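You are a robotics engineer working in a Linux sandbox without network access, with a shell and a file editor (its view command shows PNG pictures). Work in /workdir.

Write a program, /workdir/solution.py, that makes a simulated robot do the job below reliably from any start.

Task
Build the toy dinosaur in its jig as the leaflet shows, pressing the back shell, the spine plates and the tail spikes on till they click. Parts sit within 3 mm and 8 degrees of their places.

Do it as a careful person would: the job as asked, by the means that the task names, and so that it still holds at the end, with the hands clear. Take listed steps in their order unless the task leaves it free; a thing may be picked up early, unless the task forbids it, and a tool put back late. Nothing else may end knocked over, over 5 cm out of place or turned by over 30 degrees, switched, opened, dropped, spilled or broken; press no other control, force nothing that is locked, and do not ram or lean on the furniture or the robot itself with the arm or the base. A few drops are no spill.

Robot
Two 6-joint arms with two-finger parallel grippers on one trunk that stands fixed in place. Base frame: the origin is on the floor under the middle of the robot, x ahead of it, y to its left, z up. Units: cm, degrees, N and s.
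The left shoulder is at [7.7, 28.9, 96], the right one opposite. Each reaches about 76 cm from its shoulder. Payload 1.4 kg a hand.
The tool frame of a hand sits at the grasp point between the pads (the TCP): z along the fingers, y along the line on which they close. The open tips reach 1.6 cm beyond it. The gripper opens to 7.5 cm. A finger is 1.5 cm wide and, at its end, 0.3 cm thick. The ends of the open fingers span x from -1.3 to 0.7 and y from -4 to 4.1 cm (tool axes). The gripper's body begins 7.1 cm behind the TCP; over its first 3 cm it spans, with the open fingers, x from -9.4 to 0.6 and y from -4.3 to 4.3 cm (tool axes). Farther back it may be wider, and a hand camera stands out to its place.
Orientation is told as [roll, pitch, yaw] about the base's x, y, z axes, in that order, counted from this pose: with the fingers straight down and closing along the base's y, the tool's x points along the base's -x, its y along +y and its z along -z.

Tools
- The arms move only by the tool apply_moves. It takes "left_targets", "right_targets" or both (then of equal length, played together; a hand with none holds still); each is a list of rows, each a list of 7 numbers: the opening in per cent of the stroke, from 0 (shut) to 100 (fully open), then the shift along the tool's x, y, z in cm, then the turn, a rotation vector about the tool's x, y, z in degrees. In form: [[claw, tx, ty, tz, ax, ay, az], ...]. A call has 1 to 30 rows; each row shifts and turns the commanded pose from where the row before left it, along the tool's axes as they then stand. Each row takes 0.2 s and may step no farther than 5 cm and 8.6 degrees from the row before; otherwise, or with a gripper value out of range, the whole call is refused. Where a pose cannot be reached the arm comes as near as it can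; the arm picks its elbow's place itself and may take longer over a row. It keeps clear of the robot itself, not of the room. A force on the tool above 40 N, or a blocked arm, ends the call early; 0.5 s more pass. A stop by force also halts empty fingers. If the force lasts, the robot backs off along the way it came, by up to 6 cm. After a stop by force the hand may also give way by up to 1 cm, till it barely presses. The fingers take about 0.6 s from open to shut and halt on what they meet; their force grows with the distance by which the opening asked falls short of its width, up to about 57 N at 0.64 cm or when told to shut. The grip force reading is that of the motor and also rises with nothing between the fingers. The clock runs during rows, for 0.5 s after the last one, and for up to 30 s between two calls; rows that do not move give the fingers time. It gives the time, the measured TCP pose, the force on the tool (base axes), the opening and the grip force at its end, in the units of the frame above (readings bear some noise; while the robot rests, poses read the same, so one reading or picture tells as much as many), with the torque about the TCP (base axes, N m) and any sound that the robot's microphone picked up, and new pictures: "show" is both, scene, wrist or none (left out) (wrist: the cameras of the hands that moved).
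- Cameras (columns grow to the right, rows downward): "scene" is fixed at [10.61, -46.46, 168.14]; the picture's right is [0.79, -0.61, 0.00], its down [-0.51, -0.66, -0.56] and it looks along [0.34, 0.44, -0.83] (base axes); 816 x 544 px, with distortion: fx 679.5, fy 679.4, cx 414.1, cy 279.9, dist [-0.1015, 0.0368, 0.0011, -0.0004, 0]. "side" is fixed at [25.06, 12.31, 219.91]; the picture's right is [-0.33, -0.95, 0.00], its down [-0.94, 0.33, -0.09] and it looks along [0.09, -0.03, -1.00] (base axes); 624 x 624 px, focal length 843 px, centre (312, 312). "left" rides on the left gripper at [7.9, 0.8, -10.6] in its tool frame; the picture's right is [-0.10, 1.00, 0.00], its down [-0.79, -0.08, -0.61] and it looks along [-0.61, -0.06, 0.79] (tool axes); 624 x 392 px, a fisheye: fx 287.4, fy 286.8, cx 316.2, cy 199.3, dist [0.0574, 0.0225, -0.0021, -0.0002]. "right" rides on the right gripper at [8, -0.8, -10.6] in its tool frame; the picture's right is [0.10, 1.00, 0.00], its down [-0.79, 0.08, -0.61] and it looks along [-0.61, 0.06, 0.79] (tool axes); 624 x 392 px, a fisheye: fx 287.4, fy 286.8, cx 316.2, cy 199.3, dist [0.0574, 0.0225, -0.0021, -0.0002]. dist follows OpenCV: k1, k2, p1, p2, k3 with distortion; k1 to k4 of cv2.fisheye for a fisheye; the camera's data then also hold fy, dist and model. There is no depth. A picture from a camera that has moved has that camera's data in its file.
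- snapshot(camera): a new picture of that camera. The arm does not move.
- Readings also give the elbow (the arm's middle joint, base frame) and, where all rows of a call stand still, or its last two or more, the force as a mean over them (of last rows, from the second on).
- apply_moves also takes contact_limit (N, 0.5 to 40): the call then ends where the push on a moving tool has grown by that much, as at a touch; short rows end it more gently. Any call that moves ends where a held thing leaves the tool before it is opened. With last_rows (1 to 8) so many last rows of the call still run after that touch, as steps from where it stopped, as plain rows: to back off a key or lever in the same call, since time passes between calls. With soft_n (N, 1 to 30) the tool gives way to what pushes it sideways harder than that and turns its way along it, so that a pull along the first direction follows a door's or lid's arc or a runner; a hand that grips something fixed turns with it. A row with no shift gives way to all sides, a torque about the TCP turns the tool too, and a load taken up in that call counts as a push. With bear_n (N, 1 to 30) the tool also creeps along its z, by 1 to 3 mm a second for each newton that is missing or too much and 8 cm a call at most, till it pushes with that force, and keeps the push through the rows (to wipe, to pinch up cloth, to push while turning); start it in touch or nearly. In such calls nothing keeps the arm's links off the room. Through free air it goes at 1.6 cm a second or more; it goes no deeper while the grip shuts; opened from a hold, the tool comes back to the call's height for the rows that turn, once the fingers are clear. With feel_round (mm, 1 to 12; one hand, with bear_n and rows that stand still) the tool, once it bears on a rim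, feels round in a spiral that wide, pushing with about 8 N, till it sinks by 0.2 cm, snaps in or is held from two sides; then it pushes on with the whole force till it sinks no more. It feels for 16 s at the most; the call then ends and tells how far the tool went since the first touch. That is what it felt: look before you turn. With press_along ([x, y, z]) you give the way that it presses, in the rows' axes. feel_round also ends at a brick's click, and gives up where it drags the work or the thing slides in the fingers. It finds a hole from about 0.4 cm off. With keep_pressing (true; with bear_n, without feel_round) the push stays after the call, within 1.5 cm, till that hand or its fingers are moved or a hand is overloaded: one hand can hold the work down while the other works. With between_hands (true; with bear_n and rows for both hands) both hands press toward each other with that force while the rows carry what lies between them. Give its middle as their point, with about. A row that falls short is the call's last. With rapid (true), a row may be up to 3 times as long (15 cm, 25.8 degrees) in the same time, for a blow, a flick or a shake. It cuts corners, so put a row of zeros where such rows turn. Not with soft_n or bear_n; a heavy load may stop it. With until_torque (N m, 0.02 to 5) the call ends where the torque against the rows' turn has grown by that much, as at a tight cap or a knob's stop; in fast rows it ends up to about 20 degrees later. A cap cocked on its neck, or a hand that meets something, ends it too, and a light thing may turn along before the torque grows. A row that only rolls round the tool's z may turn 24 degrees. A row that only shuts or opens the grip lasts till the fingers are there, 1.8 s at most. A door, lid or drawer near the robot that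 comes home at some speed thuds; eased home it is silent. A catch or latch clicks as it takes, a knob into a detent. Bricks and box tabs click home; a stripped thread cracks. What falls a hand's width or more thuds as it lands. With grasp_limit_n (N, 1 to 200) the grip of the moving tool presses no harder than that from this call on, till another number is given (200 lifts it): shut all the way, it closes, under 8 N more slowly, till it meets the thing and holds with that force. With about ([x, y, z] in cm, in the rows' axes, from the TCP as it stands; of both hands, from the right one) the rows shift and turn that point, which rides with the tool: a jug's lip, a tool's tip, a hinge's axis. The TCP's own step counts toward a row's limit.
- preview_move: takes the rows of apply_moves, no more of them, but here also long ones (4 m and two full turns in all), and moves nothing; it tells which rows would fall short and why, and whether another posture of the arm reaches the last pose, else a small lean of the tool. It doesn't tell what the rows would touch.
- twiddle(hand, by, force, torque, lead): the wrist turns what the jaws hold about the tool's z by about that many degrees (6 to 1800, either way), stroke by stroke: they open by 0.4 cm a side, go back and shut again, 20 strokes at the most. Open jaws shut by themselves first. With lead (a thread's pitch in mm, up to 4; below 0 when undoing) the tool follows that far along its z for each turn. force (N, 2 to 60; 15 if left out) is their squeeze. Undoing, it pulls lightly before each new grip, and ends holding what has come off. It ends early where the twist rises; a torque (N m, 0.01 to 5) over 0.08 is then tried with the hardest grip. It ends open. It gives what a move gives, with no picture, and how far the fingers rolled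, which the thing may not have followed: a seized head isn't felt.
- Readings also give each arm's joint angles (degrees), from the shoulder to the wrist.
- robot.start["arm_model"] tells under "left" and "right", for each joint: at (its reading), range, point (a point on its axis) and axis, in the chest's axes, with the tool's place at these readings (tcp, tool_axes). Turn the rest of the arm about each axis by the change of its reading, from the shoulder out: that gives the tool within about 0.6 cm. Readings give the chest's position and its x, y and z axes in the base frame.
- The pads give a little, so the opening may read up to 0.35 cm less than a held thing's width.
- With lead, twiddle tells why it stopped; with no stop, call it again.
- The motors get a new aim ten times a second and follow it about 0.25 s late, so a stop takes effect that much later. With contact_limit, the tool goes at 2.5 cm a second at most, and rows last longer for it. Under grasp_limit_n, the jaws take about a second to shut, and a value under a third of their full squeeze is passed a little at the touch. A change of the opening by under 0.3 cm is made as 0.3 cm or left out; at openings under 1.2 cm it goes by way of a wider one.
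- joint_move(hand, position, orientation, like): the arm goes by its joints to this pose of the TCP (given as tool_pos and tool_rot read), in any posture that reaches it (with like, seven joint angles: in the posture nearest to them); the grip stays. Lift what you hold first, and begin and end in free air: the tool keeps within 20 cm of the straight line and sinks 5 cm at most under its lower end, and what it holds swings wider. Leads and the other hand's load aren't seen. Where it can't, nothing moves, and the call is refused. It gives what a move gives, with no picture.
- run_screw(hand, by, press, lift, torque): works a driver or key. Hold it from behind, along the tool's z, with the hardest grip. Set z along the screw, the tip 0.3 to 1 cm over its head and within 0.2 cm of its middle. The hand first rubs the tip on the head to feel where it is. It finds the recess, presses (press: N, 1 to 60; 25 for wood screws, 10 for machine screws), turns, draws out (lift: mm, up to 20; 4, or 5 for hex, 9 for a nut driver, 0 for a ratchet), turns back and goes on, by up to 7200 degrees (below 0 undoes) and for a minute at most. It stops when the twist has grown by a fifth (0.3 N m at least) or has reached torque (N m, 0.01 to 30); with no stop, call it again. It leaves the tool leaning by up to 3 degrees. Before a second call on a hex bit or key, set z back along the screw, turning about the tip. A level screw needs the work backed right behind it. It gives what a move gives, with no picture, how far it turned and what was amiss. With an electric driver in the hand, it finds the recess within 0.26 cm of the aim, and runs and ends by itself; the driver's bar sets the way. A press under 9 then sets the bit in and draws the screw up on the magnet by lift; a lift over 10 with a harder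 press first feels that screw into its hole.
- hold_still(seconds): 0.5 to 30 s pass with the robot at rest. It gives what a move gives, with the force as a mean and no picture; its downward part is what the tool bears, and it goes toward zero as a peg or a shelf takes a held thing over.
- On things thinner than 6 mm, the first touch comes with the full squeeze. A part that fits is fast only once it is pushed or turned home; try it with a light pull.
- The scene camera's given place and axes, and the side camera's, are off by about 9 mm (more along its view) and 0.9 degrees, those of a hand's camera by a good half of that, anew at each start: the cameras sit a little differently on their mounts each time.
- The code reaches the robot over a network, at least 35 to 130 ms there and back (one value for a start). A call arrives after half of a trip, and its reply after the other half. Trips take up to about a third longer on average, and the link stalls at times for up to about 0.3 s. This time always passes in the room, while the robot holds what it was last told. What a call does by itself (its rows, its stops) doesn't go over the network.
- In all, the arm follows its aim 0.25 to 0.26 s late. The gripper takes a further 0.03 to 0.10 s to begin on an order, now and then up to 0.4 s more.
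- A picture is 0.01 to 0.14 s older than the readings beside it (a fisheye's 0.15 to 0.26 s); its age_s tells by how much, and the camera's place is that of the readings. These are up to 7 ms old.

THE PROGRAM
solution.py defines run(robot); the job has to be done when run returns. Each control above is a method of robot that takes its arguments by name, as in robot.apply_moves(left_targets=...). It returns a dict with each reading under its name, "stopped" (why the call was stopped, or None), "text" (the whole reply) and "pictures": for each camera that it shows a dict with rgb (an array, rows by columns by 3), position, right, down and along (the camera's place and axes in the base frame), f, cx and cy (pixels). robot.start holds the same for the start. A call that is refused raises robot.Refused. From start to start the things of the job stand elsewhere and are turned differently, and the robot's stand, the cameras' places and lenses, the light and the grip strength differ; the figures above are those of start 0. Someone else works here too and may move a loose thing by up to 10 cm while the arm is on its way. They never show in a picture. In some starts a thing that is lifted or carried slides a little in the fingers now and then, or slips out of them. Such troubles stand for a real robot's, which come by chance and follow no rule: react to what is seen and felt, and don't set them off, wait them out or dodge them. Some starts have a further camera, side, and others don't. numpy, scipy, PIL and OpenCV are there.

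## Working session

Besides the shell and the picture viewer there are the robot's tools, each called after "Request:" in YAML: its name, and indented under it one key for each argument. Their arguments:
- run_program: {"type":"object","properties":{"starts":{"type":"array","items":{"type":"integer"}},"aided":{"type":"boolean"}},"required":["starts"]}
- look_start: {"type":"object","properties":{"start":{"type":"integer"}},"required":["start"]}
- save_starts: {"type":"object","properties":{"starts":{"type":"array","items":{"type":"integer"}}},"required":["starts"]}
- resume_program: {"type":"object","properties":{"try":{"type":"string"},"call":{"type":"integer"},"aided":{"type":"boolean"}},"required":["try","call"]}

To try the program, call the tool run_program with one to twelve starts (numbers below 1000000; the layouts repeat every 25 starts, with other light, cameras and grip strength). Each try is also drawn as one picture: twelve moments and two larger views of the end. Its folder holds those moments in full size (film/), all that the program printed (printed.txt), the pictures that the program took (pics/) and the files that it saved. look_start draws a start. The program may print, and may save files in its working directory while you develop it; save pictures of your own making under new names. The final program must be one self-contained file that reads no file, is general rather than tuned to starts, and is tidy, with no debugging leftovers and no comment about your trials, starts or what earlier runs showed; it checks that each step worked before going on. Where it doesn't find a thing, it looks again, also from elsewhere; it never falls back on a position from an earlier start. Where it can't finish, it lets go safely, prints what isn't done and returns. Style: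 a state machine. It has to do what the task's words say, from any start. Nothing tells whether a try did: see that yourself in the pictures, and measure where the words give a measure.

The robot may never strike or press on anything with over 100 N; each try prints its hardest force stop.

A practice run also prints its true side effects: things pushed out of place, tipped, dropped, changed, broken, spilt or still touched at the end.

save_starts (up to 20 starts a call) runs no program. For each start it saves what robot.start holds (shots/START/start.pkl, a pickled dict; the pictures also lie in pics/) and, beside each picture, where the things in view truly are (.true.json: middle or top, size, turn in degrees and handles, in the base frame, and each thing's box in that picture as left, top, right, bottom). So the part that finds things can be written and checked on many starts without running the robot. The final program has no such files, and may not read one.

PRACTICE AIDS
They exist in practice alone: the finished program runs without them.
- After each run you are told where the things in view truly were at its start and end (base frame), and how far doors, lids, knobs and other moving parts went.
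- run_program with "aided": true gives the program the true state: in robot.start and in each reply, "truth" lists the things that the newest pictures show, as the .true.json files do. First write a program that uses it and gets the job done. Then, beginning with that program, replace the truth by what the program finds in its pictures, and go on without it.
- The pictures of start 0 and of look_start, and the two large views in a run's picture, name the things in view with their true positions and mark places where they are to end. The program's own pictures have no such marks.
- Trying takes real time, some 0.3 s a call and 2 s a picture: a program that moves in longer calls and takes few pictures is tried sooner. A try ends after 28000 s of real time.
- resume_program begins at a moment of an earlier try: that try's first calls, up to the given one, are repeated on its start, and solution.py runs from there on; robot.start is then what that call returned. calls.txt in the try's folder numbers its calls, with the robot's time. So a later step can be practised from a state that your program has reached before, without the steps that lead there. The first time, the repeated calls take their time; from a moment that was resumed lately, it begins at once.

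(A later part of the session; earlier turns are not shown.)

```bash
cd /workdir && cat src/k_builder.py
```

```text
# ---------------------------------------------------------------- the state machine

SURVEY_SPOTS = [(-8, 12), (14, 12), (14, 36), (-8, 36), (-8, -12), (14, -12), (14, -36), (-8, -36)]
FAR_SPOTS = [(24, 24), (24, -24), (0, 46), (0, -52), (22, 44), (22, -48)]
MOST_SETBACKS = 12


class Builder:
    """Each state is a method that does its share and returns the next state."""

    def __init__(self, robot):
        self.robot, self.scene = robot, Scene()
        jig = rough_jig_position([robot.start["pictures"][side] for side in ("left", "right")], self.scene.bench)
        self.arms = [Arm(robot, side, pose(-jig)) for side in ("left", "right")]
        self.arms[0].partner, self.arms[1].partner = self.arms[::-1]
        self.hands = {arm: Hand(arm, self.scene) for arm in self.arms}
        self.views, self.move, self.target, self.aim = [], None, None, None
        self.mishap, self.may_press, self.unchecked = None, True, False
        self.setbacks = self.straightenings = 0

    def run(self, state):
        while state is not None:
            checkpoint(self, state)  # dev
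            try:
                self.aim = None
                state = state()
            except (Mishap, self.robot.Refused, ValueError) as mishap:
                note('MISHAP', mishap, traceback.format_exc() if isinstance(mishap, ValueError) else '')  # dev
                self.mishap, self.setbacks = mishap, self.setbacks + 1
                if self.aim is not None and not isinstance(mishap, Upset):
                    self.scene.flops.append(self.aim)
                state = self.recover if self.setbacks < MOST_SETBACKS + 5 else self.finish

    def park(self, arm):
        posture = parking(arm, self.scene)
        if np.abs(arm.angles - posture).max() > 5:
            self.hands[arm].travel(posture)

    def look_at(self, point, distance):
        """A picture of a point, by the hand that gets the better one; or None."""
        options = [(cost + length(point - carry(arm.calibration.base, arm.chain.points[0])) / 10, k, angles)
                   for k, arm in enumerate(self.arms) for cost, angles in viewpoints(arm, point, distance, self.scene)[:1]]
        if not options:
            return None
        _, k, angles = min(options)
        arm = self.arms[k]
        self.park(arm.partner)
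        arm.grip(STROKE)
        self.hands[arm].travel(angles)
        return self.scene.look(arm)

    def planner_for_load(self, arm):
        """A planner for the part in a hand, and the costs that make it begin with the grasp that the hand has."""
        planner = Planner(self.scene, self.arms, arm.held, [self.hands[arm].hold, *grasps_of(arm.held.name)])
        start = np.full((2, len(planner.grasps)), np.inf)
        start[self.arms.index(arm), 0] = 0
        return planner, start

    def prepare(self):
        for arm in self.arms:
            arm.balance = neutral_balance(self.robot.start["pictures"][arm.side]["rgb"])
            arm.resync()
            arm.calibrate_mount()
            arm.grip(STROKE)
            self.scene.balance_colours(arm, self.scene.look(arm))
            self.views.append(self.scene.look(arm))
        return self.survey

    def survey(self):
        for spot in SURVEY_SPOTS:
            self.views.append(self.look_at(np.r_[spot, 0], 29))
        self.views = [view for view in self.views if view is not None]
        frame = leaflet_pose(self.views)
        if frame is not None:
            self.scene.leaflet.pose, self.scene.leaflet.shape = frame, make_leaflet((0.6, 0.6, 0))
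        Search(self.scene, self.views).run()
        self.views = []
        note('missing', self.scene.missing())  # dev
        return self.search

    def search(self):
        """Looks for what is missing: round where it was last seen, then everywhere."""
        spots, views = [spot + 8 * offset for spot in self.scene.last_seen for offset in ROUND_ABOUT], []
        for spot in spots + [np.r_[spot, 0] for spot in SURVEY_SPOTS + FAR_SPOTS]:
            if not self.scene.missing():
                break
            view = self.look_at(spot, 24)
            if view is not None:
                self.scene.review(view)
                views.append(view)
                found = Search(self.scene, views[-4:]).run() if len(views) > 1 else []
                note('found', [(p.name, p.centre.round(1), round(p.score, 2)) for p in found], 'missing', self.scene.missing())  # dev
        self.scene.last_seen = []
        return self.choose

    def choose(self):
        """Picks the next site to fill, and plans how."""
        sites = next((todo for step in self.scene.steps if (todo := [site for site in step if not site.done])), None)
        if self.unchecked and (sites is None or sites[0].kind == "back"):
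            return self.inspect
        if self.straightenings < 6 and any(part.roll for part in self.scene.parts):
            return self.straighten
        if sites is None:
            return self.finish
        if self.target not in sites:
            self.target, self.setbacks = sites[0], 0
        if self.setbacks > MOST_SETBACKS:
            return self.finish
        if self.scene.last_seen:
            return self.search
        seated = self.target.part
        if seated is not None and seated.name == self.target.kind and self.may_press:
            return self.press_home
        parts = [part for part in self.scene.parts if part.name == self.target.kind and not part.fixed]
        if not parts:
            self.scene.last_seen.append(self.target.pose[:3, 3])
            raise Mishap(f"no {self.target.kind} is to be seen")
        self.move = next_move(self.scene, self.arms, parts if seated is None else [seated], self.target)
        note('PLAN', self.target.name, self.move.arm.side, 'cost %.1f' % self.move.cost, 'from', self.move.part.centre.round(1), 'to', self.move.site and self.move.site.name, self.move.pose[:3, 3].round(1), 'rough' * self.move.grasp.rough, self.move.grasp.frame[:3].T.round(2).tolist()[1:])  # dev
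        if not np.isfinite(self.move.cost):
            self.scene.forget(self.move.part)
            raise Mishap(f"no {self.target.kind} is within reach")
        self.setbacks += self.move.site is not self.target
        return self.fetch

    def fetch(self):
        move = self.move
        self.park(move.arm.partner)
        self.aim = move.arm, move.part.pose @ move.grasp.frame
        self.hands[move.arm].take(move.part, move.grasp)
        return self.deliver

    def deliver(self):
        move, self.may_press = self.move, True
        self.unchecked |= move.part.name != "back"
        self.park(move.arm.partner)
        self.aim = move.arm, (np.eye(4) if move.site is None else move.site.pose) @ move.pose @ move.grasp.frame
        if move.site is None:
            self.hands[move.arm].set_down(move.pose)
        else:
            self.hands[move.arm].insert(move.site, move.pose)
        return self.choose

    def press_home(self):
        """Presses home the part that sits loose in the target."""
        part, self.may_press = self.target.part, False
        poke = part.name == "back"
        grasps = make_pokes() if poke else [grasp.turned(turn) for grasp in grasps_of(part.name)
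                                            for turn in twins(part.name) if grasp.frame[2, 2] < -0.5]
        planner = Planner(self.scene, self.arms, part, grasps)
        move = planner.move(planner.costs(part.pose, None if poke else self.target), None, part.pose)
        note('PRESS', move.arm.side, 'cost %.1f' % move.cost, move.grasp.frame[:3].T.round(2).tolist()[1:])  # dev
        if np.isfinite(move.cost):
            self.park(move.arm.partner)
            self.aim = move.arm, part.pose @ move.grasp.frame
            (Hand.press_on if poke else Hand.press_in)(self.hands[move.arm], part, move.grasp)
        if not self.target.done:
            raise Mishap(f"the {part.name} does not snap")
        return self.choose

    def straighten(self):
        """Sets upright a head or a tail that has rolled."""
        part = max(self.scene.parts, key=lambda part: abs(part.roll))
        self.straightenings += 1
        planner = Planner(self.scene, self.arms, part, grasps_of(part.name))
        move = planner.move(sum(planner.costs(rolled(part.pose, -share * part.roll), most_skew=60) for share in (0, 1)),
                            None, part.pose)
        note('STRAIGHTEN', part.name, '%.0f' % part.roll, move.arm.side, 'cost %.1f' % move.cost, move.grasp.frame[:3].T.round(2).tolist()[1:])  # dev
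        if np.isfinite(move.cost):
            self.park(move.arm.partner)
            self.aim = move.arm, part.pose @ move.grasp.frame
            self.hands[move.arm].straighten(part, move.grasp)
        return self.choose

    def inspect(self):
        """Looks the work over from both sides, and forgets the limbs that are not in their places."""
        self.unchecked = False
        limbs = {site.part: [] for site in itertools.chain(*self.scene.steps[1:3]) if site.part is not None}
        for arm, y in zip(self.arms, (6, -8)):
            self.park(arm.partner)
            for _, posture in viewpoints(arm, np.array([0, y, 5]), 20, self.scene)[:1]:
                self.hands[arm].travel(posture)
                view = self.hands[arm].look(*limbs)
                for part, qualities in limbs.items():
                    if view.faces(part) and share_in_sight(part, view.eye, self.scene.bodies(part) + view.blockers) > 0.3:
                        qualities.append(part.quality)
        note('INSPECT', *('%s %s %s' % (p.name, np.round(q, 2), show(twist_between(p.site.pose, p.pose, p.pivot))) for p, q in limbs.items()))  # dev
        for part, qualities in limbs.items():
            if max(qualities, default=1) < 0.35 and not self.scene.steps[3][0].done:
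                self.scene.forget(part)
        return self.choose

    def recover(self):
        """Gets the hands clear after a mishap."""
        for arm, hand in self.hands.items():
            if arm.held is None and arm.opening == 0:
                arm.grip(max(arm.width + 1, 1.5))
            if arm.pose[2, 3] < 15:
                with contextlib.suppress(Mishap):
                    hand.relax()
                    hand.rise(3)
            with contextlib.suppress(self.robot.Refused):
                arm.resync()
        return self.replan if any(arm.held for arm in self.arms) else self.choose

    def replan(self):
        """Finds where the held part can go with the grasp that the hand has now."""
        arm = next(arm for arm in self.arms if arm.held is not None)
        planner, start = self.planner_for_load(arm)
        ends, direct = planner.ends(self.target), not (self.hands[arm].hold.rough or isinstance(self.mishap, Stuck))
        self.move = planner.plan(self.target, start, ends, direct and self.setbacks <= MOST_SETBACKS)
        if not np.isfinite(self.move.cost):
            self.move = planner.detour(self.target, start, ends)
        note('REPLAN', 'cost %.1f' % self.move.cost, 'to', self.move.site and self.move.site.name, self.move.pose[:3, 3].round(1))  # dev
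        return self.deliver if np.isfinite(self.move.cost) else self.finish

    def finish(self):
        """Lays down on the mat what is still held, and takes the hands away."""
        for arm, hand in self.hands.items():
            with contextlib.suppress(Mishap, self.robot.Refused):
                if arm.held is not None:
                    planner, start = self.planner_for_load(arm)
                    move = planner.tumble(start)
                    if np.isfinite(move.cost):
                        hand.set_down(move.pose)
            with contextlib.suppress(Mishap, self.robot.Refused):
                self.park(arm)
        return self.report

    def report(self):
        todo = [site.name for step in self.scene.steps for site in step if not site.done]
        print("Not done: " + ", ".join(todo) if todo else "The dinosaur is built.")


def run(robot):
    builder = Builder(robot)
    builder.run(builder.prepare)
```

```bash
cd /workdir && cat src/d_kinematics.py src/e_arm.py src/f_routes.py
```

```text
# ---------------------------------------------------------------- kinematics

MOTORS = [0, 1, 3, 4, 5, 6]


def read_pose(reply, side):
    roll, pitch, yaw = reply[side + "_tool_rot"]
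    return pose(reply[side + "_tool_pos"], rotation(Z * yaw) @ rotation(Y * pitch) @ rotation(X * roll)) @ DOWN


class Chain:
    """One arm's joints in the base frame. Angles and poses may come in batches."""

    def __init__(self, start, side):
        model = start["arm_model"][side]
        chest = pose(start["chest position"], np.array(start["chest axes"]).T)
        self.home = np.array(model["at"])[MOTORS]
        self.low, self.high = np.array(model["range"])[MOTORS].T
        self.usable = (np.maximum(self.low + 0.5, [-180, -180, 21, -90, 10, -180]), self.high - 0.5)
        self.safe = (np.maximum(self.low + 5, [-180, -60, 30, -90, 25, -180]),
                     np.minimum(self.high - 5, [180, 110, 170, 90, 155, 180]))
        self.points = carry(chest, np.array(model["point"])[MOTORS])
        self.axes = unit(np.array(model["axis"])[MOTORS] @ chest[:3, :3].T)
        left, _, right = np.linalg.svd(np.array(model["tool_axes"]).T)
        self.tool = chest @ pose(model["tcp"], left @ right)
        self.generators = np.zeros((6, 4, 4))
        for generator, axis, point in zip(self.generators, self.axes, self.points):
            generator[:3, :3] = np.cross(np.eye(3), axis)
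            generator[:3, 3] = np.cross(point, axis)

    def links(self, angles):
        """How each of the six links has moved from the home posture."""
        turn = np.radians(angles - self.home)[..., None, None]
        links = np.eye(4) + np.sin(turn) * self.generators + (1 - np.cos(turn)) * (self.generators @ self.generators)
        for k in range(1, 6):
            links[..., k, :, :] = links[..., k - 1, :, :] @ links[..., k, :, :]
        return links

    def forward(self, angles):
        return self.links(angles)[..., 5, :, :] @ self.tool

    def joints(self, angles):
        """The tool's pose, and a point on and the direction of each joint's axis."""
        links = self.links(angles)
        points = (links[..., :3, :3] @ self.points[..., None])[..., 0] + links[..., :3, 3]
        return links[..., 5, :, :] @ self.tool, points, (links[..., :3, :3] @ self.axes[..., None])[..., 0]

    def jacobian(self, angles):
        """The tool's pose, and its shift (cm) and turn (degrees) per degree of each joint."""
        tool, points, axes = self.joints(angles)
        shift = np.radians(np.cross(axes, tool[..., None, :3, 3] - points))
        return tool, np.concatenate([shift, axes], -1).swapaxes(-1, -2)

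    def solve(self, goal, angles=None, limits=None, turn_weight=0.3):
        """Joint angles for the goal, and by how much (about in cm) they miss it."""
        if angles is None:
            angles = self.first_guess(goal)
        low, high = limits or (self.low, self.high)
        scale = np.repeat([1, turn_weight], 3)
        for _ in range(14):
            tool, jacobian = self.jacobian(angles)
            turn = np.cross(tool[..., :3, :3], goal[..., :3, :3], axis=-2).sum(-1) / 2
            miss = np.concatenate([goal[..., :3, 3] - tool[..., :3, 3], np.degrees(turn)], -1) * scale
            if np.abs(miss).max() < 1e-4:
                break
            across = (jacobian * scale[:, None]).swapaxes(-1, -2)
            pull = across @ miss[..., None]
            free = ~np.where(pull[..., 0] < 0, angles <= low, angles >= high)[..., None]
            across = across * free
            step = np.linalg.solve(across @ across.swapaxes(-1, -2) + 2e-5 * np.eye(6), pull * free)[..., 0]
            step *= np.minimum(1, 25 / np.maximum(np.abs(step).max(-1, keepdims=True), 1e-9))
            angles = np.clip(angles + step, low, high)
        flipped = (tool[..., :3, :3] * goal[..., :3, :3]).sum((-1, -2)) < 1
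        return angles, np.linalg.norm(miss, axis=-1) + 30 * flipped

    def first_guess(self, goal):
        """A posture near the goal: the arm swung toward the wrist, the hand rolled to suit."""
        wrist = goal[..., :3, 3] - 16.7 * goal[..., :3, 2] - 4.4 * goal[..., :3, 0] - self.points[0]
        swing = np.arctan2(wrist[..., 1], wrist[..., 0])
        angles = np.zeros(swing.shape + (6,)) + [0, 40, 70, 60, 90, 0]
        angles[..., 0] = np.degrees(swing) * np.sign(self.axes[0, 2])
        outward = np.cos(swing) * goal[..., 0, 2] + np.sin(swing) * goal[..., 1, 2]
        angles[..., 3] -= np.degrees(np.arctan2(outward, -goal[..., 2, 2]))
        tool, _, axes = self.joints(angles)
        sine = (np.cross(tool[..., :3, 1], goal[..., :3, 1]) * axes[..., 5, :]).sum(-1)
        angles[..., 5] = np.degrees(np.arctan2(sine, (tool[..., :3, 1] * goal[..., :3, 1]).sum(-1)))
        return np.clip(angles, self.low, self.high)


# ---------------------------------------------------------------- arms

JOINT_STIFFNESS = np.radians([8000, 8000, 8000, 1000, 1000, 1000])  # N cm per degree
JOINT_FRICTION = np.array([0.18, 0.78, 0.5, 0.35, 0.3, 0.25])  # degrees by which a joint trails
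RELUCTANCE = np.array([0.3, 0.15, 0.2, 0.03, 0.03, 0.03])  # of each joint, to take part in a fine correction
FIX_WEIGHTS = np.array([1, 1, 0.5, 0, 0, 0.2])
GEAR_PLAY = 0.15
STROKE = 7.5
ROW_SHIFT, ROW_TURN, ROW_SWING, MOST_ROWS = 3.5, 8.0, 9.0, 30
BALL_RADII = np.array([5, 6, 5, 4.7, 4.7, 5, 4.6, 4.2, 8, 4.5, 2])
LINK_BALLS = slice(0, 8)


class Calibration:
    """Where the tool truly is at given joint readings: a Kalman filter on the arm's flaws.

    Each joint has an offset, a passing drift, a flex under gravity and gear play.
    The arm's base and the tool each have a small twist besides.
    """

    DRIFT = np.array([0.1, 0.1, 0.12, 0.2, 0.15, 0.15])

    def __init__(self, chain, base):
        self.chain, self.base, self.tip = chain, base, np.eye(4)
        self.flaws = np.array([np.zeros(6), np.zeros(6), [0, 0.02, 0.015, 0.05, 0.05, 0],
                               [-GEAR_PLAY, 0, 0, 0, -0.07, -0.05]])
        self.covariance = np.diag(np.r_[0.8, 0.8, 0.8, 3, 3, 3, self.DRIFT, 0, 0.01, 0.01, 0.02, 0.02, 0,
                                        0.04, 0, 0, 0, 0.04, 0.04, 2.5, 2.5, 1.2, 0.4, 0.8, 1.5,
                                        0.15, 0.15, 0.15, 0.4, 0.4, 0.4] ** 2)
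        self.angles, self.play = chain.home, np.zeros(6)

    def _terms(self, angles):
        tool, points, axes = self.chain.joints(angles)
        masses = np.repeat((tool[..., :3, 3] - 9 * tool[..., :3, 2])[..., None, :], 6, -2)
        masses[..., 1, :] = (masses[..., 1, :] + points[..., 2, :]) / 2
        load = (axes * np.cross(masses - points, -Z)).sum(-1)
        return np.stack(np.broadcast_arrays(1.0, 1.0, load, self.play), -2)

    def _bend(self, angles):
        return (self.flaws * self._terms(angles)).sum(-2)

    def tool(self, angles):
        return self.base @ self.chain.forward(angles + self._bend(angles)) @ self.tip

    def balls(self, angles):
        """The centres of balls, of BALL_RADII, that cover the arm's links and its hand."""
        tool, points, _ = self.chain.joints(angles + self._bend(angles))
        shoulder, elbow, wrist, motor = np.moveaxis(points[..., 1:5, :], -2, 0)
        hand = np.moveaxis(carry(tool, [(-4.4, 0, -16.6), (-4.4, 0, -7), (0, 0, -1), (8, 0, -10.6)]), -2, 0)
        centres = [(shoulder + elbow) / 2, *np.linspace(elbow, wrist, 5), hand[0] + 6.5 * unit(motor - hand[0]), *hand]
        return carry(self.base, np.stack(centres, -2))

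    def solve(self, goal, near=None):
        """Joint readings that put the tool at a pose in the world, and by how much they miss it."""
        bent, miss = self.chain.solve(inverse(self.base) @ goal @ inverse(self.tip), near, self.chain.usable)
        return bent - self._bend(bent - self._bend(bent)), miss

    def advance(self, angles):
        """Takes in a new reading."""
        moved, self.angles = angles - self.angles, angles
        self.play = np.clip(self.play + moved / GEAR_PLAY, -1, 1)
        keep = np.ones(len(self.covariance))
        keep[6:12] = np.exp(-np.abs(moved) / 10 - 0.02)
        self.flaws[1] *= keep[6:12]
        self.covariance *= np.outer(keep, keep)
        self.covariance[6:12, 6:12] += np.diag(self.DRIFT ** 2 * (1 - keep[6:12] ** 2))

    def _sensitivity(self):
        tool, shoulder = self.tool(self.angles), carry(self.base, self.chain.points[0])
        jacobian = np.kron(np.eye(2), self.base[:3, :3]) @ self.chain.jacobian(self.angles + self._bend(self.angles))[1]
        base = np.eye(6)
        base[:3, 3:] = np.radians(np.cross(np.eye(3), tool[:3, 3] - shoulder)).T
        return np.hstack([*(jacobian * term for term in self._terms(self.angles)), base,
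                          np.kron(np.eye(2), tool[:3, :3])])

    def doubt(self):
        """The covariance of the tool's pose."""
        sensitivity = self._sensitivity()
        return sensitivity @ self.covariance @ sensitivity.T

    def learn(self, tool, covariance):
        """Takes in the tool's pose as fitted to a picture, with doubt() as its prior."""
        doubt = self.doubt()
        gain = self.covariance @ self._sensitivity().T @ np.linalg.inv(doubt)
        self.covariance -= gain @ (doubt - covariance) @ gain.T
        for _ in range(3):
            step = gain @ twist_between(self.tool(self.angles), tool)
            self.flaws += step[:24].reshape(4, 6)
            self.base = twisted(self.base, step[24:30], carry(self.base, self.chain.points[0]))
            self.tip = self.tip @ pose(step[30:33], rotation(step[33:]))


def camera_pose(picture):
    left, _, right = np.linalg.svd(np.array([picture["right"], picture["down"], picture["along"]]).T)
    return pose(picture["position"], left @ right)


class Arm:
    """Moves one hand by its joints and keeps track of where it is and what it holds."""

    def __init__(self, robot, side, base):
        self.robot, self.side = robot, side
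        self.chain = Chain(robot.start, side)
        self.calibration = Calibration(self.chain, base)
        self.mount = inverse(read_pose(robot.start, side)) @ camera_pose(robot.start["pictures"][side])
        self.balance = np.zeros(2)
        self.opening = STROKE
        self.held = self.grasp = self.partner = None
        self.sag, self.drag = np.zeros(6), np.zeros(6)
        self.sounds = []
        self.read(robot.start)
        self.command = self.angles

    @property
    def angles(self):
        return self.calibration.angles

    @property
    def pose(self):
        """The tool's pose in the world, as last seen and carried on by the readings."""
        return self.calibration.tool(self.angles)

    @property
    def beam(self):
        return Body(BEAM, self.calibration.base)

    @property
    def snapped(self):
        return self.sounds[-1:] == ["snap"]

    def read(self, reply):
        self.reply, self.width = reply, reply[self.side + "_width"]
        self.sounds += re.findall("snap|pop", str(reply.get("heard")))
        rough = np.array(reply[self.side + "_joint angles"])[MOTORS]
        self.calibration.advance(self.chain.solve(read_pose(reply, self.side), rough)[0])
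        if self.held is not None:
            self.held.pose = self.pose @ self.grasp

    def solve(self, goal):
        return self.calibration.solve(goal, self.angles)[0]

    def stretches(self, start, goal):
        """Lists of (row, posture) that lead to a goal. Each starts and ends slowly, or the soft arm would swing."""
        count = 1
        while count <= MOST_ROWS:
            speeds = np.minimum(np.minimum(np.arange(count), np.arange(count)[::-1]) + 1, 4)
            between = start + np.outer(np.cumsum([0, *speeds]) / speeds.sum(), goal - start)
            frames = self.chain.forward(between)
            steps = [inverse(a) @ b for a, b in zip(frames, frames[1:])]
            steps = np.array([np.r_[step[:3, 3], rotation_vector(step[:3, :3])] for step in steps])
            excess = (np.linalg.norm(steps.reshape(-1, 2, 3), axis=2) / [ROW_SHIFT, ROW_TURN]).max()
            excess = max(excess, np.abs(np.diff(between, axis=0)).max() / ROW_SWING)
            if excess <= 1:
                return [list(zip(np.insert(steps.round(5), 0, 100 * self.opening / STROKE, 1).tolist(), between[1:]))]
            count = int(count * excess) + 1
        return self.stretches(start, (start + goal) / 2) + self.stretches((start + goal) / 2, goal)

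    def follow(self, postures, **options):
        """Commands the joints through these postures. Returns whether they got to the last."""
        calls, postures = [[]], np.clip(postures, *self.chain.usable)
        for stretch in itertools.chain(*map(self.stretches, [self.command, *postures], postures)):
            if len(calls[-1]) + len(stretch) > MOST_ROWS:
                calls.append([])
            calls[-1] += stretch
        for call in calls:
            self.read(self.robot.apply_moves(**{self.side + "_targets": [row for row, _ in call]},
                                             **{"show": "none", **options}))
            self.command = call[-1][1]
            if self.reply["stopped"] or "out of reach" in self.reply["text"]:
                self.command = self.angles + (0 if self.reply["stopped"] else self.sag)
                return False
        return True

    def resync(self):
        """In free air, makes the robot's commanded pose the one that is reckoned with here."""
        frame = self.chain.forward(self.command)
        rot = frame @ DOWN
        turns = np.degrees([np.arctan2(rot[2, 1], rot[2, 2]), -np.arcsin(rot[2, 0]), np.arctan2(rot[1, 0], rot[0, 0])])
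        self.read(self.robot.joint_move(hand=self.side, position=frame[:3, 3].tolist(), orientation=turns.tolist(),
                                        like=np.insert(self.command, 2, 0).tolist()))

    def line(self, goal):
        """Postures along the straight line from the tool's pose to the goal."""
        twist = twist_between(self.pose, goal)
        count = int(max(length(twist[:3]) / 1.5, length(twist[3:]) / 6)) + 1
        return self.solve(np.array([blend(self.pose, goal, (k + 1) / count) for k in range(count)]))

    def go(self, postures, gain=0.5, **options):
        """Goes through the postures, commanding ahead by what the joints lose to friction and sag."""
        commands, last = [], self.angles
        for posture in postures:
            self.drag = np.clip(self.drag + (posture - last) / 0.3, -1, 1)
            commands.append(posture + self.sag + self.drag * JOINT_FRICTION)
            last = posture
        arrived = self.follow(commands, **options)
        if arrived:
            self.sag = np.clip(self.sag + gain * (last - self.angles), -4, 4)
        return arrived

    def step(self, goal, **options):
        """Goes straight to a pose in the world."""
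        return self.go(self.line(goal), **options)

    def jacobian(self, point):
        """The shift of a point of the tool, and its turn, per degree of each joint, in world axes."""
        tool, jacobian = self.chain.jacobian(self.angles)
        jacobian[:3] += np.radians(np.cross(jacobian[3:].T, tool[:3, :3] @ point)).T
        return np.kron(np.eye(2), self.calibration.base[:3, :3]) @ jacobian

    def fixing(self, twist, point):
        """The turns of the joints, mostly of the wrist's, that shift and yaw a point of the tool a little."""
        jacobian = self.jacobian(point)
        weighted = jacobian.T * FIX_WEIGHTS ** 2
        return np.linalg.solve(weighted @ jacobian + np.diag(RELUCTANCE ** 2), weighted @ twist)

    def creep(self, twist, fix, point):
        """Moves the command on by a small twist, and by a fix that is left to the wrist.

        Shoulder and elbow stick and slip whenever they reverse, so they are kept going one way.
        """
        step = np.linalg.solve(self.jacobian(point), twist) + self.fixing(fix, point)
        drag, self.drag = self.drag, np.clip(self.drag + step / 0.3, -1, 1)
        return self.follow([self.command + step + (self.drag - drag) * JOINT_FRICTION])

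    def pushing(self, force, point):
        """By how much the command must lead the joints to press with a force at a point of the tool."""
        return np.degrees(force @ self.jacobian(point)[:3]) / JOINT_STIFFNESS

    def give(self, postures):
        """For each posture, by how far the command must lead the tool for each newton that it presses down."""
        shifts = self.chain.jacobian(postures)[1][:, :3]
        return np.linalg.norm((shifts * (np.degrees(shifts[:, 2]) / JOINT_STIFFNESS)[:, None]).sum(2), axis=1)

    def swinging(self, shift, point):
        """The turns of the wrist's joints that shift a point of the tool sideways, whatever its height does."""
        jacobian = self.jacobian(point)[[0, 1, 5], 3:] * [[1], [1], [0.2]]
        turns = np.linalg.solve(jacobian.T @ jacobian + 1e-3 * np.eye(3), jacobian.T @ np.r_[shift[:2], 0])
        return np.r_[0, 0, 0, turns]

    def push(self, force, point, turns=0.0):
        """Pushes straight down with a point of the tool, from wherever it has got to, while joints turn."""
        self.drag = np.clip(self.drag + turns / 0.3, -1, 1)
        goal = self.angles + turns + self.sag + self.drag * JOINT_FRICTION + self.pushing(-Z * force, point)
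        return self.follow([(self.command + goal) / 2, goal])

    def grip(self, opening, **options):
        self.opening = float(np.clip(opening, 0, STROKE))
        return self.follow([self.command] * 2, **options)

    def view(self):
        """A new picture, taken at rest, from where the camera is believed to be."""
        for _ in range(3):
            before = self.pose
            self.follow([self.command], show="wrist")
            if length(twist_between(before, self.pose)[:3]) < 0.25:
                break
        view = View(self.reply["pictures"][self.side], self.pose @ self.mount, self.balance)
        view.pivot = inverse(self.mount)[:3, 3]
        view.riders, view.screens = gripper(inverse(self.mount), self.width), [self.beam]
        view.prior = (view.pose, np.linalg.inv(self.calibration.doubt()))
        return view

    def calibrate_mount(self):
        """Finds where the camera sits on the hand, from the fingers at several openings."""
        weights = stiffness(0.5, 0.4)
        for opening in (STROKE, 5.0, 3.0, 1.5):
            self.grip(opening)
            view = self.view()
            view.pose, view.riders, view.screens = self.mount, [], []
            view.prior = (self.mount, weights)
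            fingers = gripper(np.eye(4), self.width)
            fit([(view, finger) for finger in fingers[:2]], [view], fingers, (20, 10, 4, 3))
            self.mount, weights = view.pose, np.linalg.inv(view.covariance)


# ---------------------------------------------------------------- room and routes

def make_finger_points():
    """Points on the finger at +y and on its pad, close together near the tip."""
    levels, points, z = np.array(FINGER_LEVELS)[::-1].T, [], FINGERTIP
    while z > levels[0, 0]:
        spacing = 0.3 + 0.13 * (FINGERTIP - z)
        back, inner, outer = (np.interp(z, levels[0], column) for column in levels[1:])
        back, front = min(back, -PAD_EDGE), PAD_EDGE if z > -2 else 0.45
        points += [(x, y, z) for x in np.linspace(back, front, int((front - back) / spacing) + 2) for y in (inner, outer)]
        z -= spacing
    return np.array(points)


FINGER_POINTS = make_finger_points()
PALM_POINTS = np.array([(x, y, z) for x in np.linspace(-9.4, 0.7, 7) for y in np.linspace(-4.4, 4.4, 6)
                        for z in (-5.5, -6.9, -8.3, -9.6, -11) if z == -6.9 or x < -9 or z == -11 and abs(y) > 4])
WRIST_POINTS = np.vstack([level(z, 3.2, 3.2, 2, 8, -4.4) for z in (-13, -16, -20)])


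def hand_points(arm, opening, load=None):
    """Points on the hand, its camera and its load (tool frame), and the room that each needs."""
    finger = FINGER_POINTS + Y * opening / 2
    points = np.vstack([finger, finger * [1, -1, 1], PALM_POINTS, WRIST_POINTS])
    needs = 0.07 * np.maximum(-points[:, 2], 0)
    rod = np.linspace(carry(arm.mount, -Z), (0, 0, -14), 5)
    carried = np.zeros((0, 3)) if load is None else load
    return np.vstack([points, rod, carried]), np.r_[needs, 2.0, np.full(4, 1.4), np.zeros(len(carried))]


def room(points, needs, bodies, limit=1.0, floor=TABLE_Z):
    """For each set of points, the least gap between them and the floor or the bodies, up to a limit."""
    gaps, reach = points[..., 2] - floor, limit + needs.max()
    corners = box(*np.c_[points.min((0, 1)), points.max((0, 1))].ravel())
    for body in bodies:
        to_body, (low, high) = inverse(body.pose), body.shape.bounds + [[-reach], [reach]]
        span = carry(to_body, corners)
        if (span.max(0) > low).all() and (span.min(0) < high).all():
            local = carry(to_body, points)
            near = ((local > low) & (local < high)).all(-1)
            gaps[near] = np.minimum(gaps[near], body.shape.clearance(local[near], reach))
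    return np.minimum((gaps - needs).min(1), limit)


def room_from_robot(arm, angles):
    """For each posture, the gap between the hand and the robot's beam, shoulder and upper arm."""
    tools, joints, _ = arm.chain.joints(angles)
    hull = np.vstack([box(-0.4, 0.4, -4.1, 4.1, 1.6, 1.6)[::2], PALM.corners, WRIST_POINTS,
                      carry(arm.mount, [0 * Z, -2 * Z])])
    points = carry(tools, hull)
    beyond = np.maximum(BEAM.bounds[0] - points, points - BEAM.bounds[1])
    gaps = np.linalg.norm(np.maximum(beyond, 0), axis=-1) + np.minimum(beyond.max(-1), 0)
    for start, end, radius in ((joints[:, 0] - 4 * Z, joints[:, 0] + 4 * Z, 7.3), (joints[:, 1], joints[:, 2], 4.4)):
        offset, along = points - start[:, None], (end - start)[:, None]
        share = np.clip((offset * along).sum(-1) / (along * along).sum(-1), 0, 1)
        gaps = np.minimum(gaps, np.linalg.norm(offset - share[..., None] * along, axis=-1) - radius)
    gaps[:, -2:] -= 1.6
    return gaps.min(1) - 0.6


def room_for_arm(arm, angles, scene):
    """For each posture, the least gap of the links to the fixtures and of the hand to the robot."""
    links = arm.calibration.balls(angles)[:, LINK_BALLS]
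    return np.minimum(room(links, BALL_RADII[LINK_BALLS], scene.fixtures, 5.0), room_from_robot(arm, angles))


def room_from_partner(arm, angles):
    own, other = arm.calibration.balls(angles), arm.partner.calibration.balls(arm.partner.angles)
    return (np.linalg.norm(own[:, :, None] - other, axis=-1) - BALL_RADII - BALL_RADII[:, None]).min((1, 2))


def reach(arm, frames, scene):
    """Postures for poses in the world, and how awkward each is (inf where it is out of reach)."""
    angles, miss = arm.calibration.solve(frames)
    low, high = arm.chain.safe
    spare, gap = np.minimum(angles - low, high - angles), room_for_arm(arm, angles, scene)
    cost = np.maximum(1 - spare / [10, 10, 25, 10, 20, 8], 0) ** 2 @ [1, 1, 3, 1, 1, 1] + 4 * np.maximum(1 - gap / 2.5, 0) ** 2
    return angles, np.where((miss < 0.02) & (spare.min(1) > 0) & (gap > 0.6), cost, np.inf)


def find_route(arm, goal, scene):
    """Postures that lead from the present one to the goal through free air, as low as is safe; or None."""
    load = None if arm.held is None else carry(arm.grasp, arm.held.shape.skin)
    points, needs = hand_points(arm, max(arm.opening, arm.width), load)
    ends, bodies = np.array([arm.angles, goal]), scene.bodies(arm.held)

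    def gaps(postures):
        return np.min([0.75 * room(carry(arm.calibration.tool(postures), points), needs, bodies, 2.7),
                       room_for_arm(arm, postures, scene) + 0.8, room_from_partner(arm, postures)], axis=0)

    def clear(route, margin):
        marks = carry(arm.chain.forward(route), [(0, 0, 0), (9, 0, -10), (-9, 0, -10)])
        counts = np.linalg.norm(np.diff(marks, axis=0), axis=2).max(1) / 1.2 + 2
        path = np.vstack([np.linspace(a, b, int(n)) for a, b, n in zip(route, route[1:], counts)])
        away = np.linalg.norm(arm.chain.forward(path)[:, None, :3, 3] - marks[[0, -1], 0], axis=2)
        wanted = np.minimum((end_gaps + 0.25 * away).min(1), margin)
        return all((gaps(path[k::3]) >= wanted[k::3]).all() for k in range(min(3, len(path))))

    end_gaps = np.minimum(gaps(ends), 1.4) - 0.3
    chance, tools = np.random.default_rng(0), arm.chain.forward(ends)
    for attempt in range(200):
        shifts = np.tile(Z * 2.5 * attempt, (2, 1))
        if attempt > 5:
            shifts = Z * chance.uniform(0, 16, (2, 1)) - tools[:, :3, 2] * chance.uniform(0, 14, (2, 1))
            shifts += chance.normal(0, min(0.15 * attempt, 10), (2, 3)) * [1, 1, 0.2]
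        frames = np.array([shifted(tool, shift) for tool, shift in zip(tools, shifts)])
        route = np.vstack([ends[:1], arm.chain.solve(frames, ends, arm.chain.safe, 0.05)[0], ends[1:]])
        if clear(route, 1.8 if attempt < 40 else 1.0):
            return route
    return None


def parking(arm, scene):
    """A folded posture, swung as far outward as the room allows."""
    postures = np.array([[swing, -12, 108, 62, 90, 0] for swing in range(-30, 31, 10)], float)
    return postures[np.argmax(np.minimum(room_for_arm(arm, postures, scene), 4.0))]


def viewpoints(arm, target, distance, scene, aside=0.0):
    """Free postures from which the camera sees a point ahead or aside, the steep and easy ones first."""
    outward = heading(target - carry(arm.calibration.base, arm.chain.points[0]))
    sight = carry(arm.mount, distance * unit([aside, -0.15, 1]))
    yaws, pitches = np.array(list(itertools.product(range(-90, 91, 30), range(30, -41, -10)))).T
    frames = np.array([pose(target) @ turned(Z * (outward + yaw)) @ turned(Y * pitch) @ DOWN @ pose(-sight)
                       for yaw, pitch in zip(yaws, pitches)])
    angles, cost = reach(arm, frames, scene)
    points, needs = hand_points(arm, STROKE)
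    free = np.minimum(room(carry(frames, points), needs, scene.bodies(), 2.5), room_for_arm(arm, angles, scene))
    eyes = (frames @ arm.mount)[:, :3, 3]
    hidden = first_hit([arm.beam], target, unit(eyes - target))[0] < distance
    cost += np.where((free < 2.5) | hidden, np.inf, ((pitches - 30) / 25) ** 2 + (yaws / 70) ** 2)
    return [(cost[k], angles[k]) for k in np.argsort(cost) if np.isfinite(cost[k])]


def side_viewpoints(arm, scene):
    """Postures from which the camera sees the part in the other hand from the side, the best first."""
    holder, load, found = arm.partner, arm.partner.held, []
    bodies = gripper(holder.pose, holder.width) + scene.bodies(load)
    for distance, aside in itertools.product((18, 21, 25, 30, 36), (-1, 0, 1)):
        for _, angles in viewpoints(arm, load.centre, distance, scene, aside):
            eye = carry(arm.calibration.tool(angles), arm.mount[:3, 3])
            squareness = abs(unit(eye - load.centre) @ holder.pose[:3, 1])
            if squareness > 0.5 and room_from_partner(arm, angles[None])[0] > 1:
                seen = share_in_sight(load, eye, bodies)
                found += [(squareness * np.sqrt(seen) / distance, angles)] * int(seen > 0.15)
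    return [angles for _, angles in sorted(found, key=lambda pair: -pair[0])]
```

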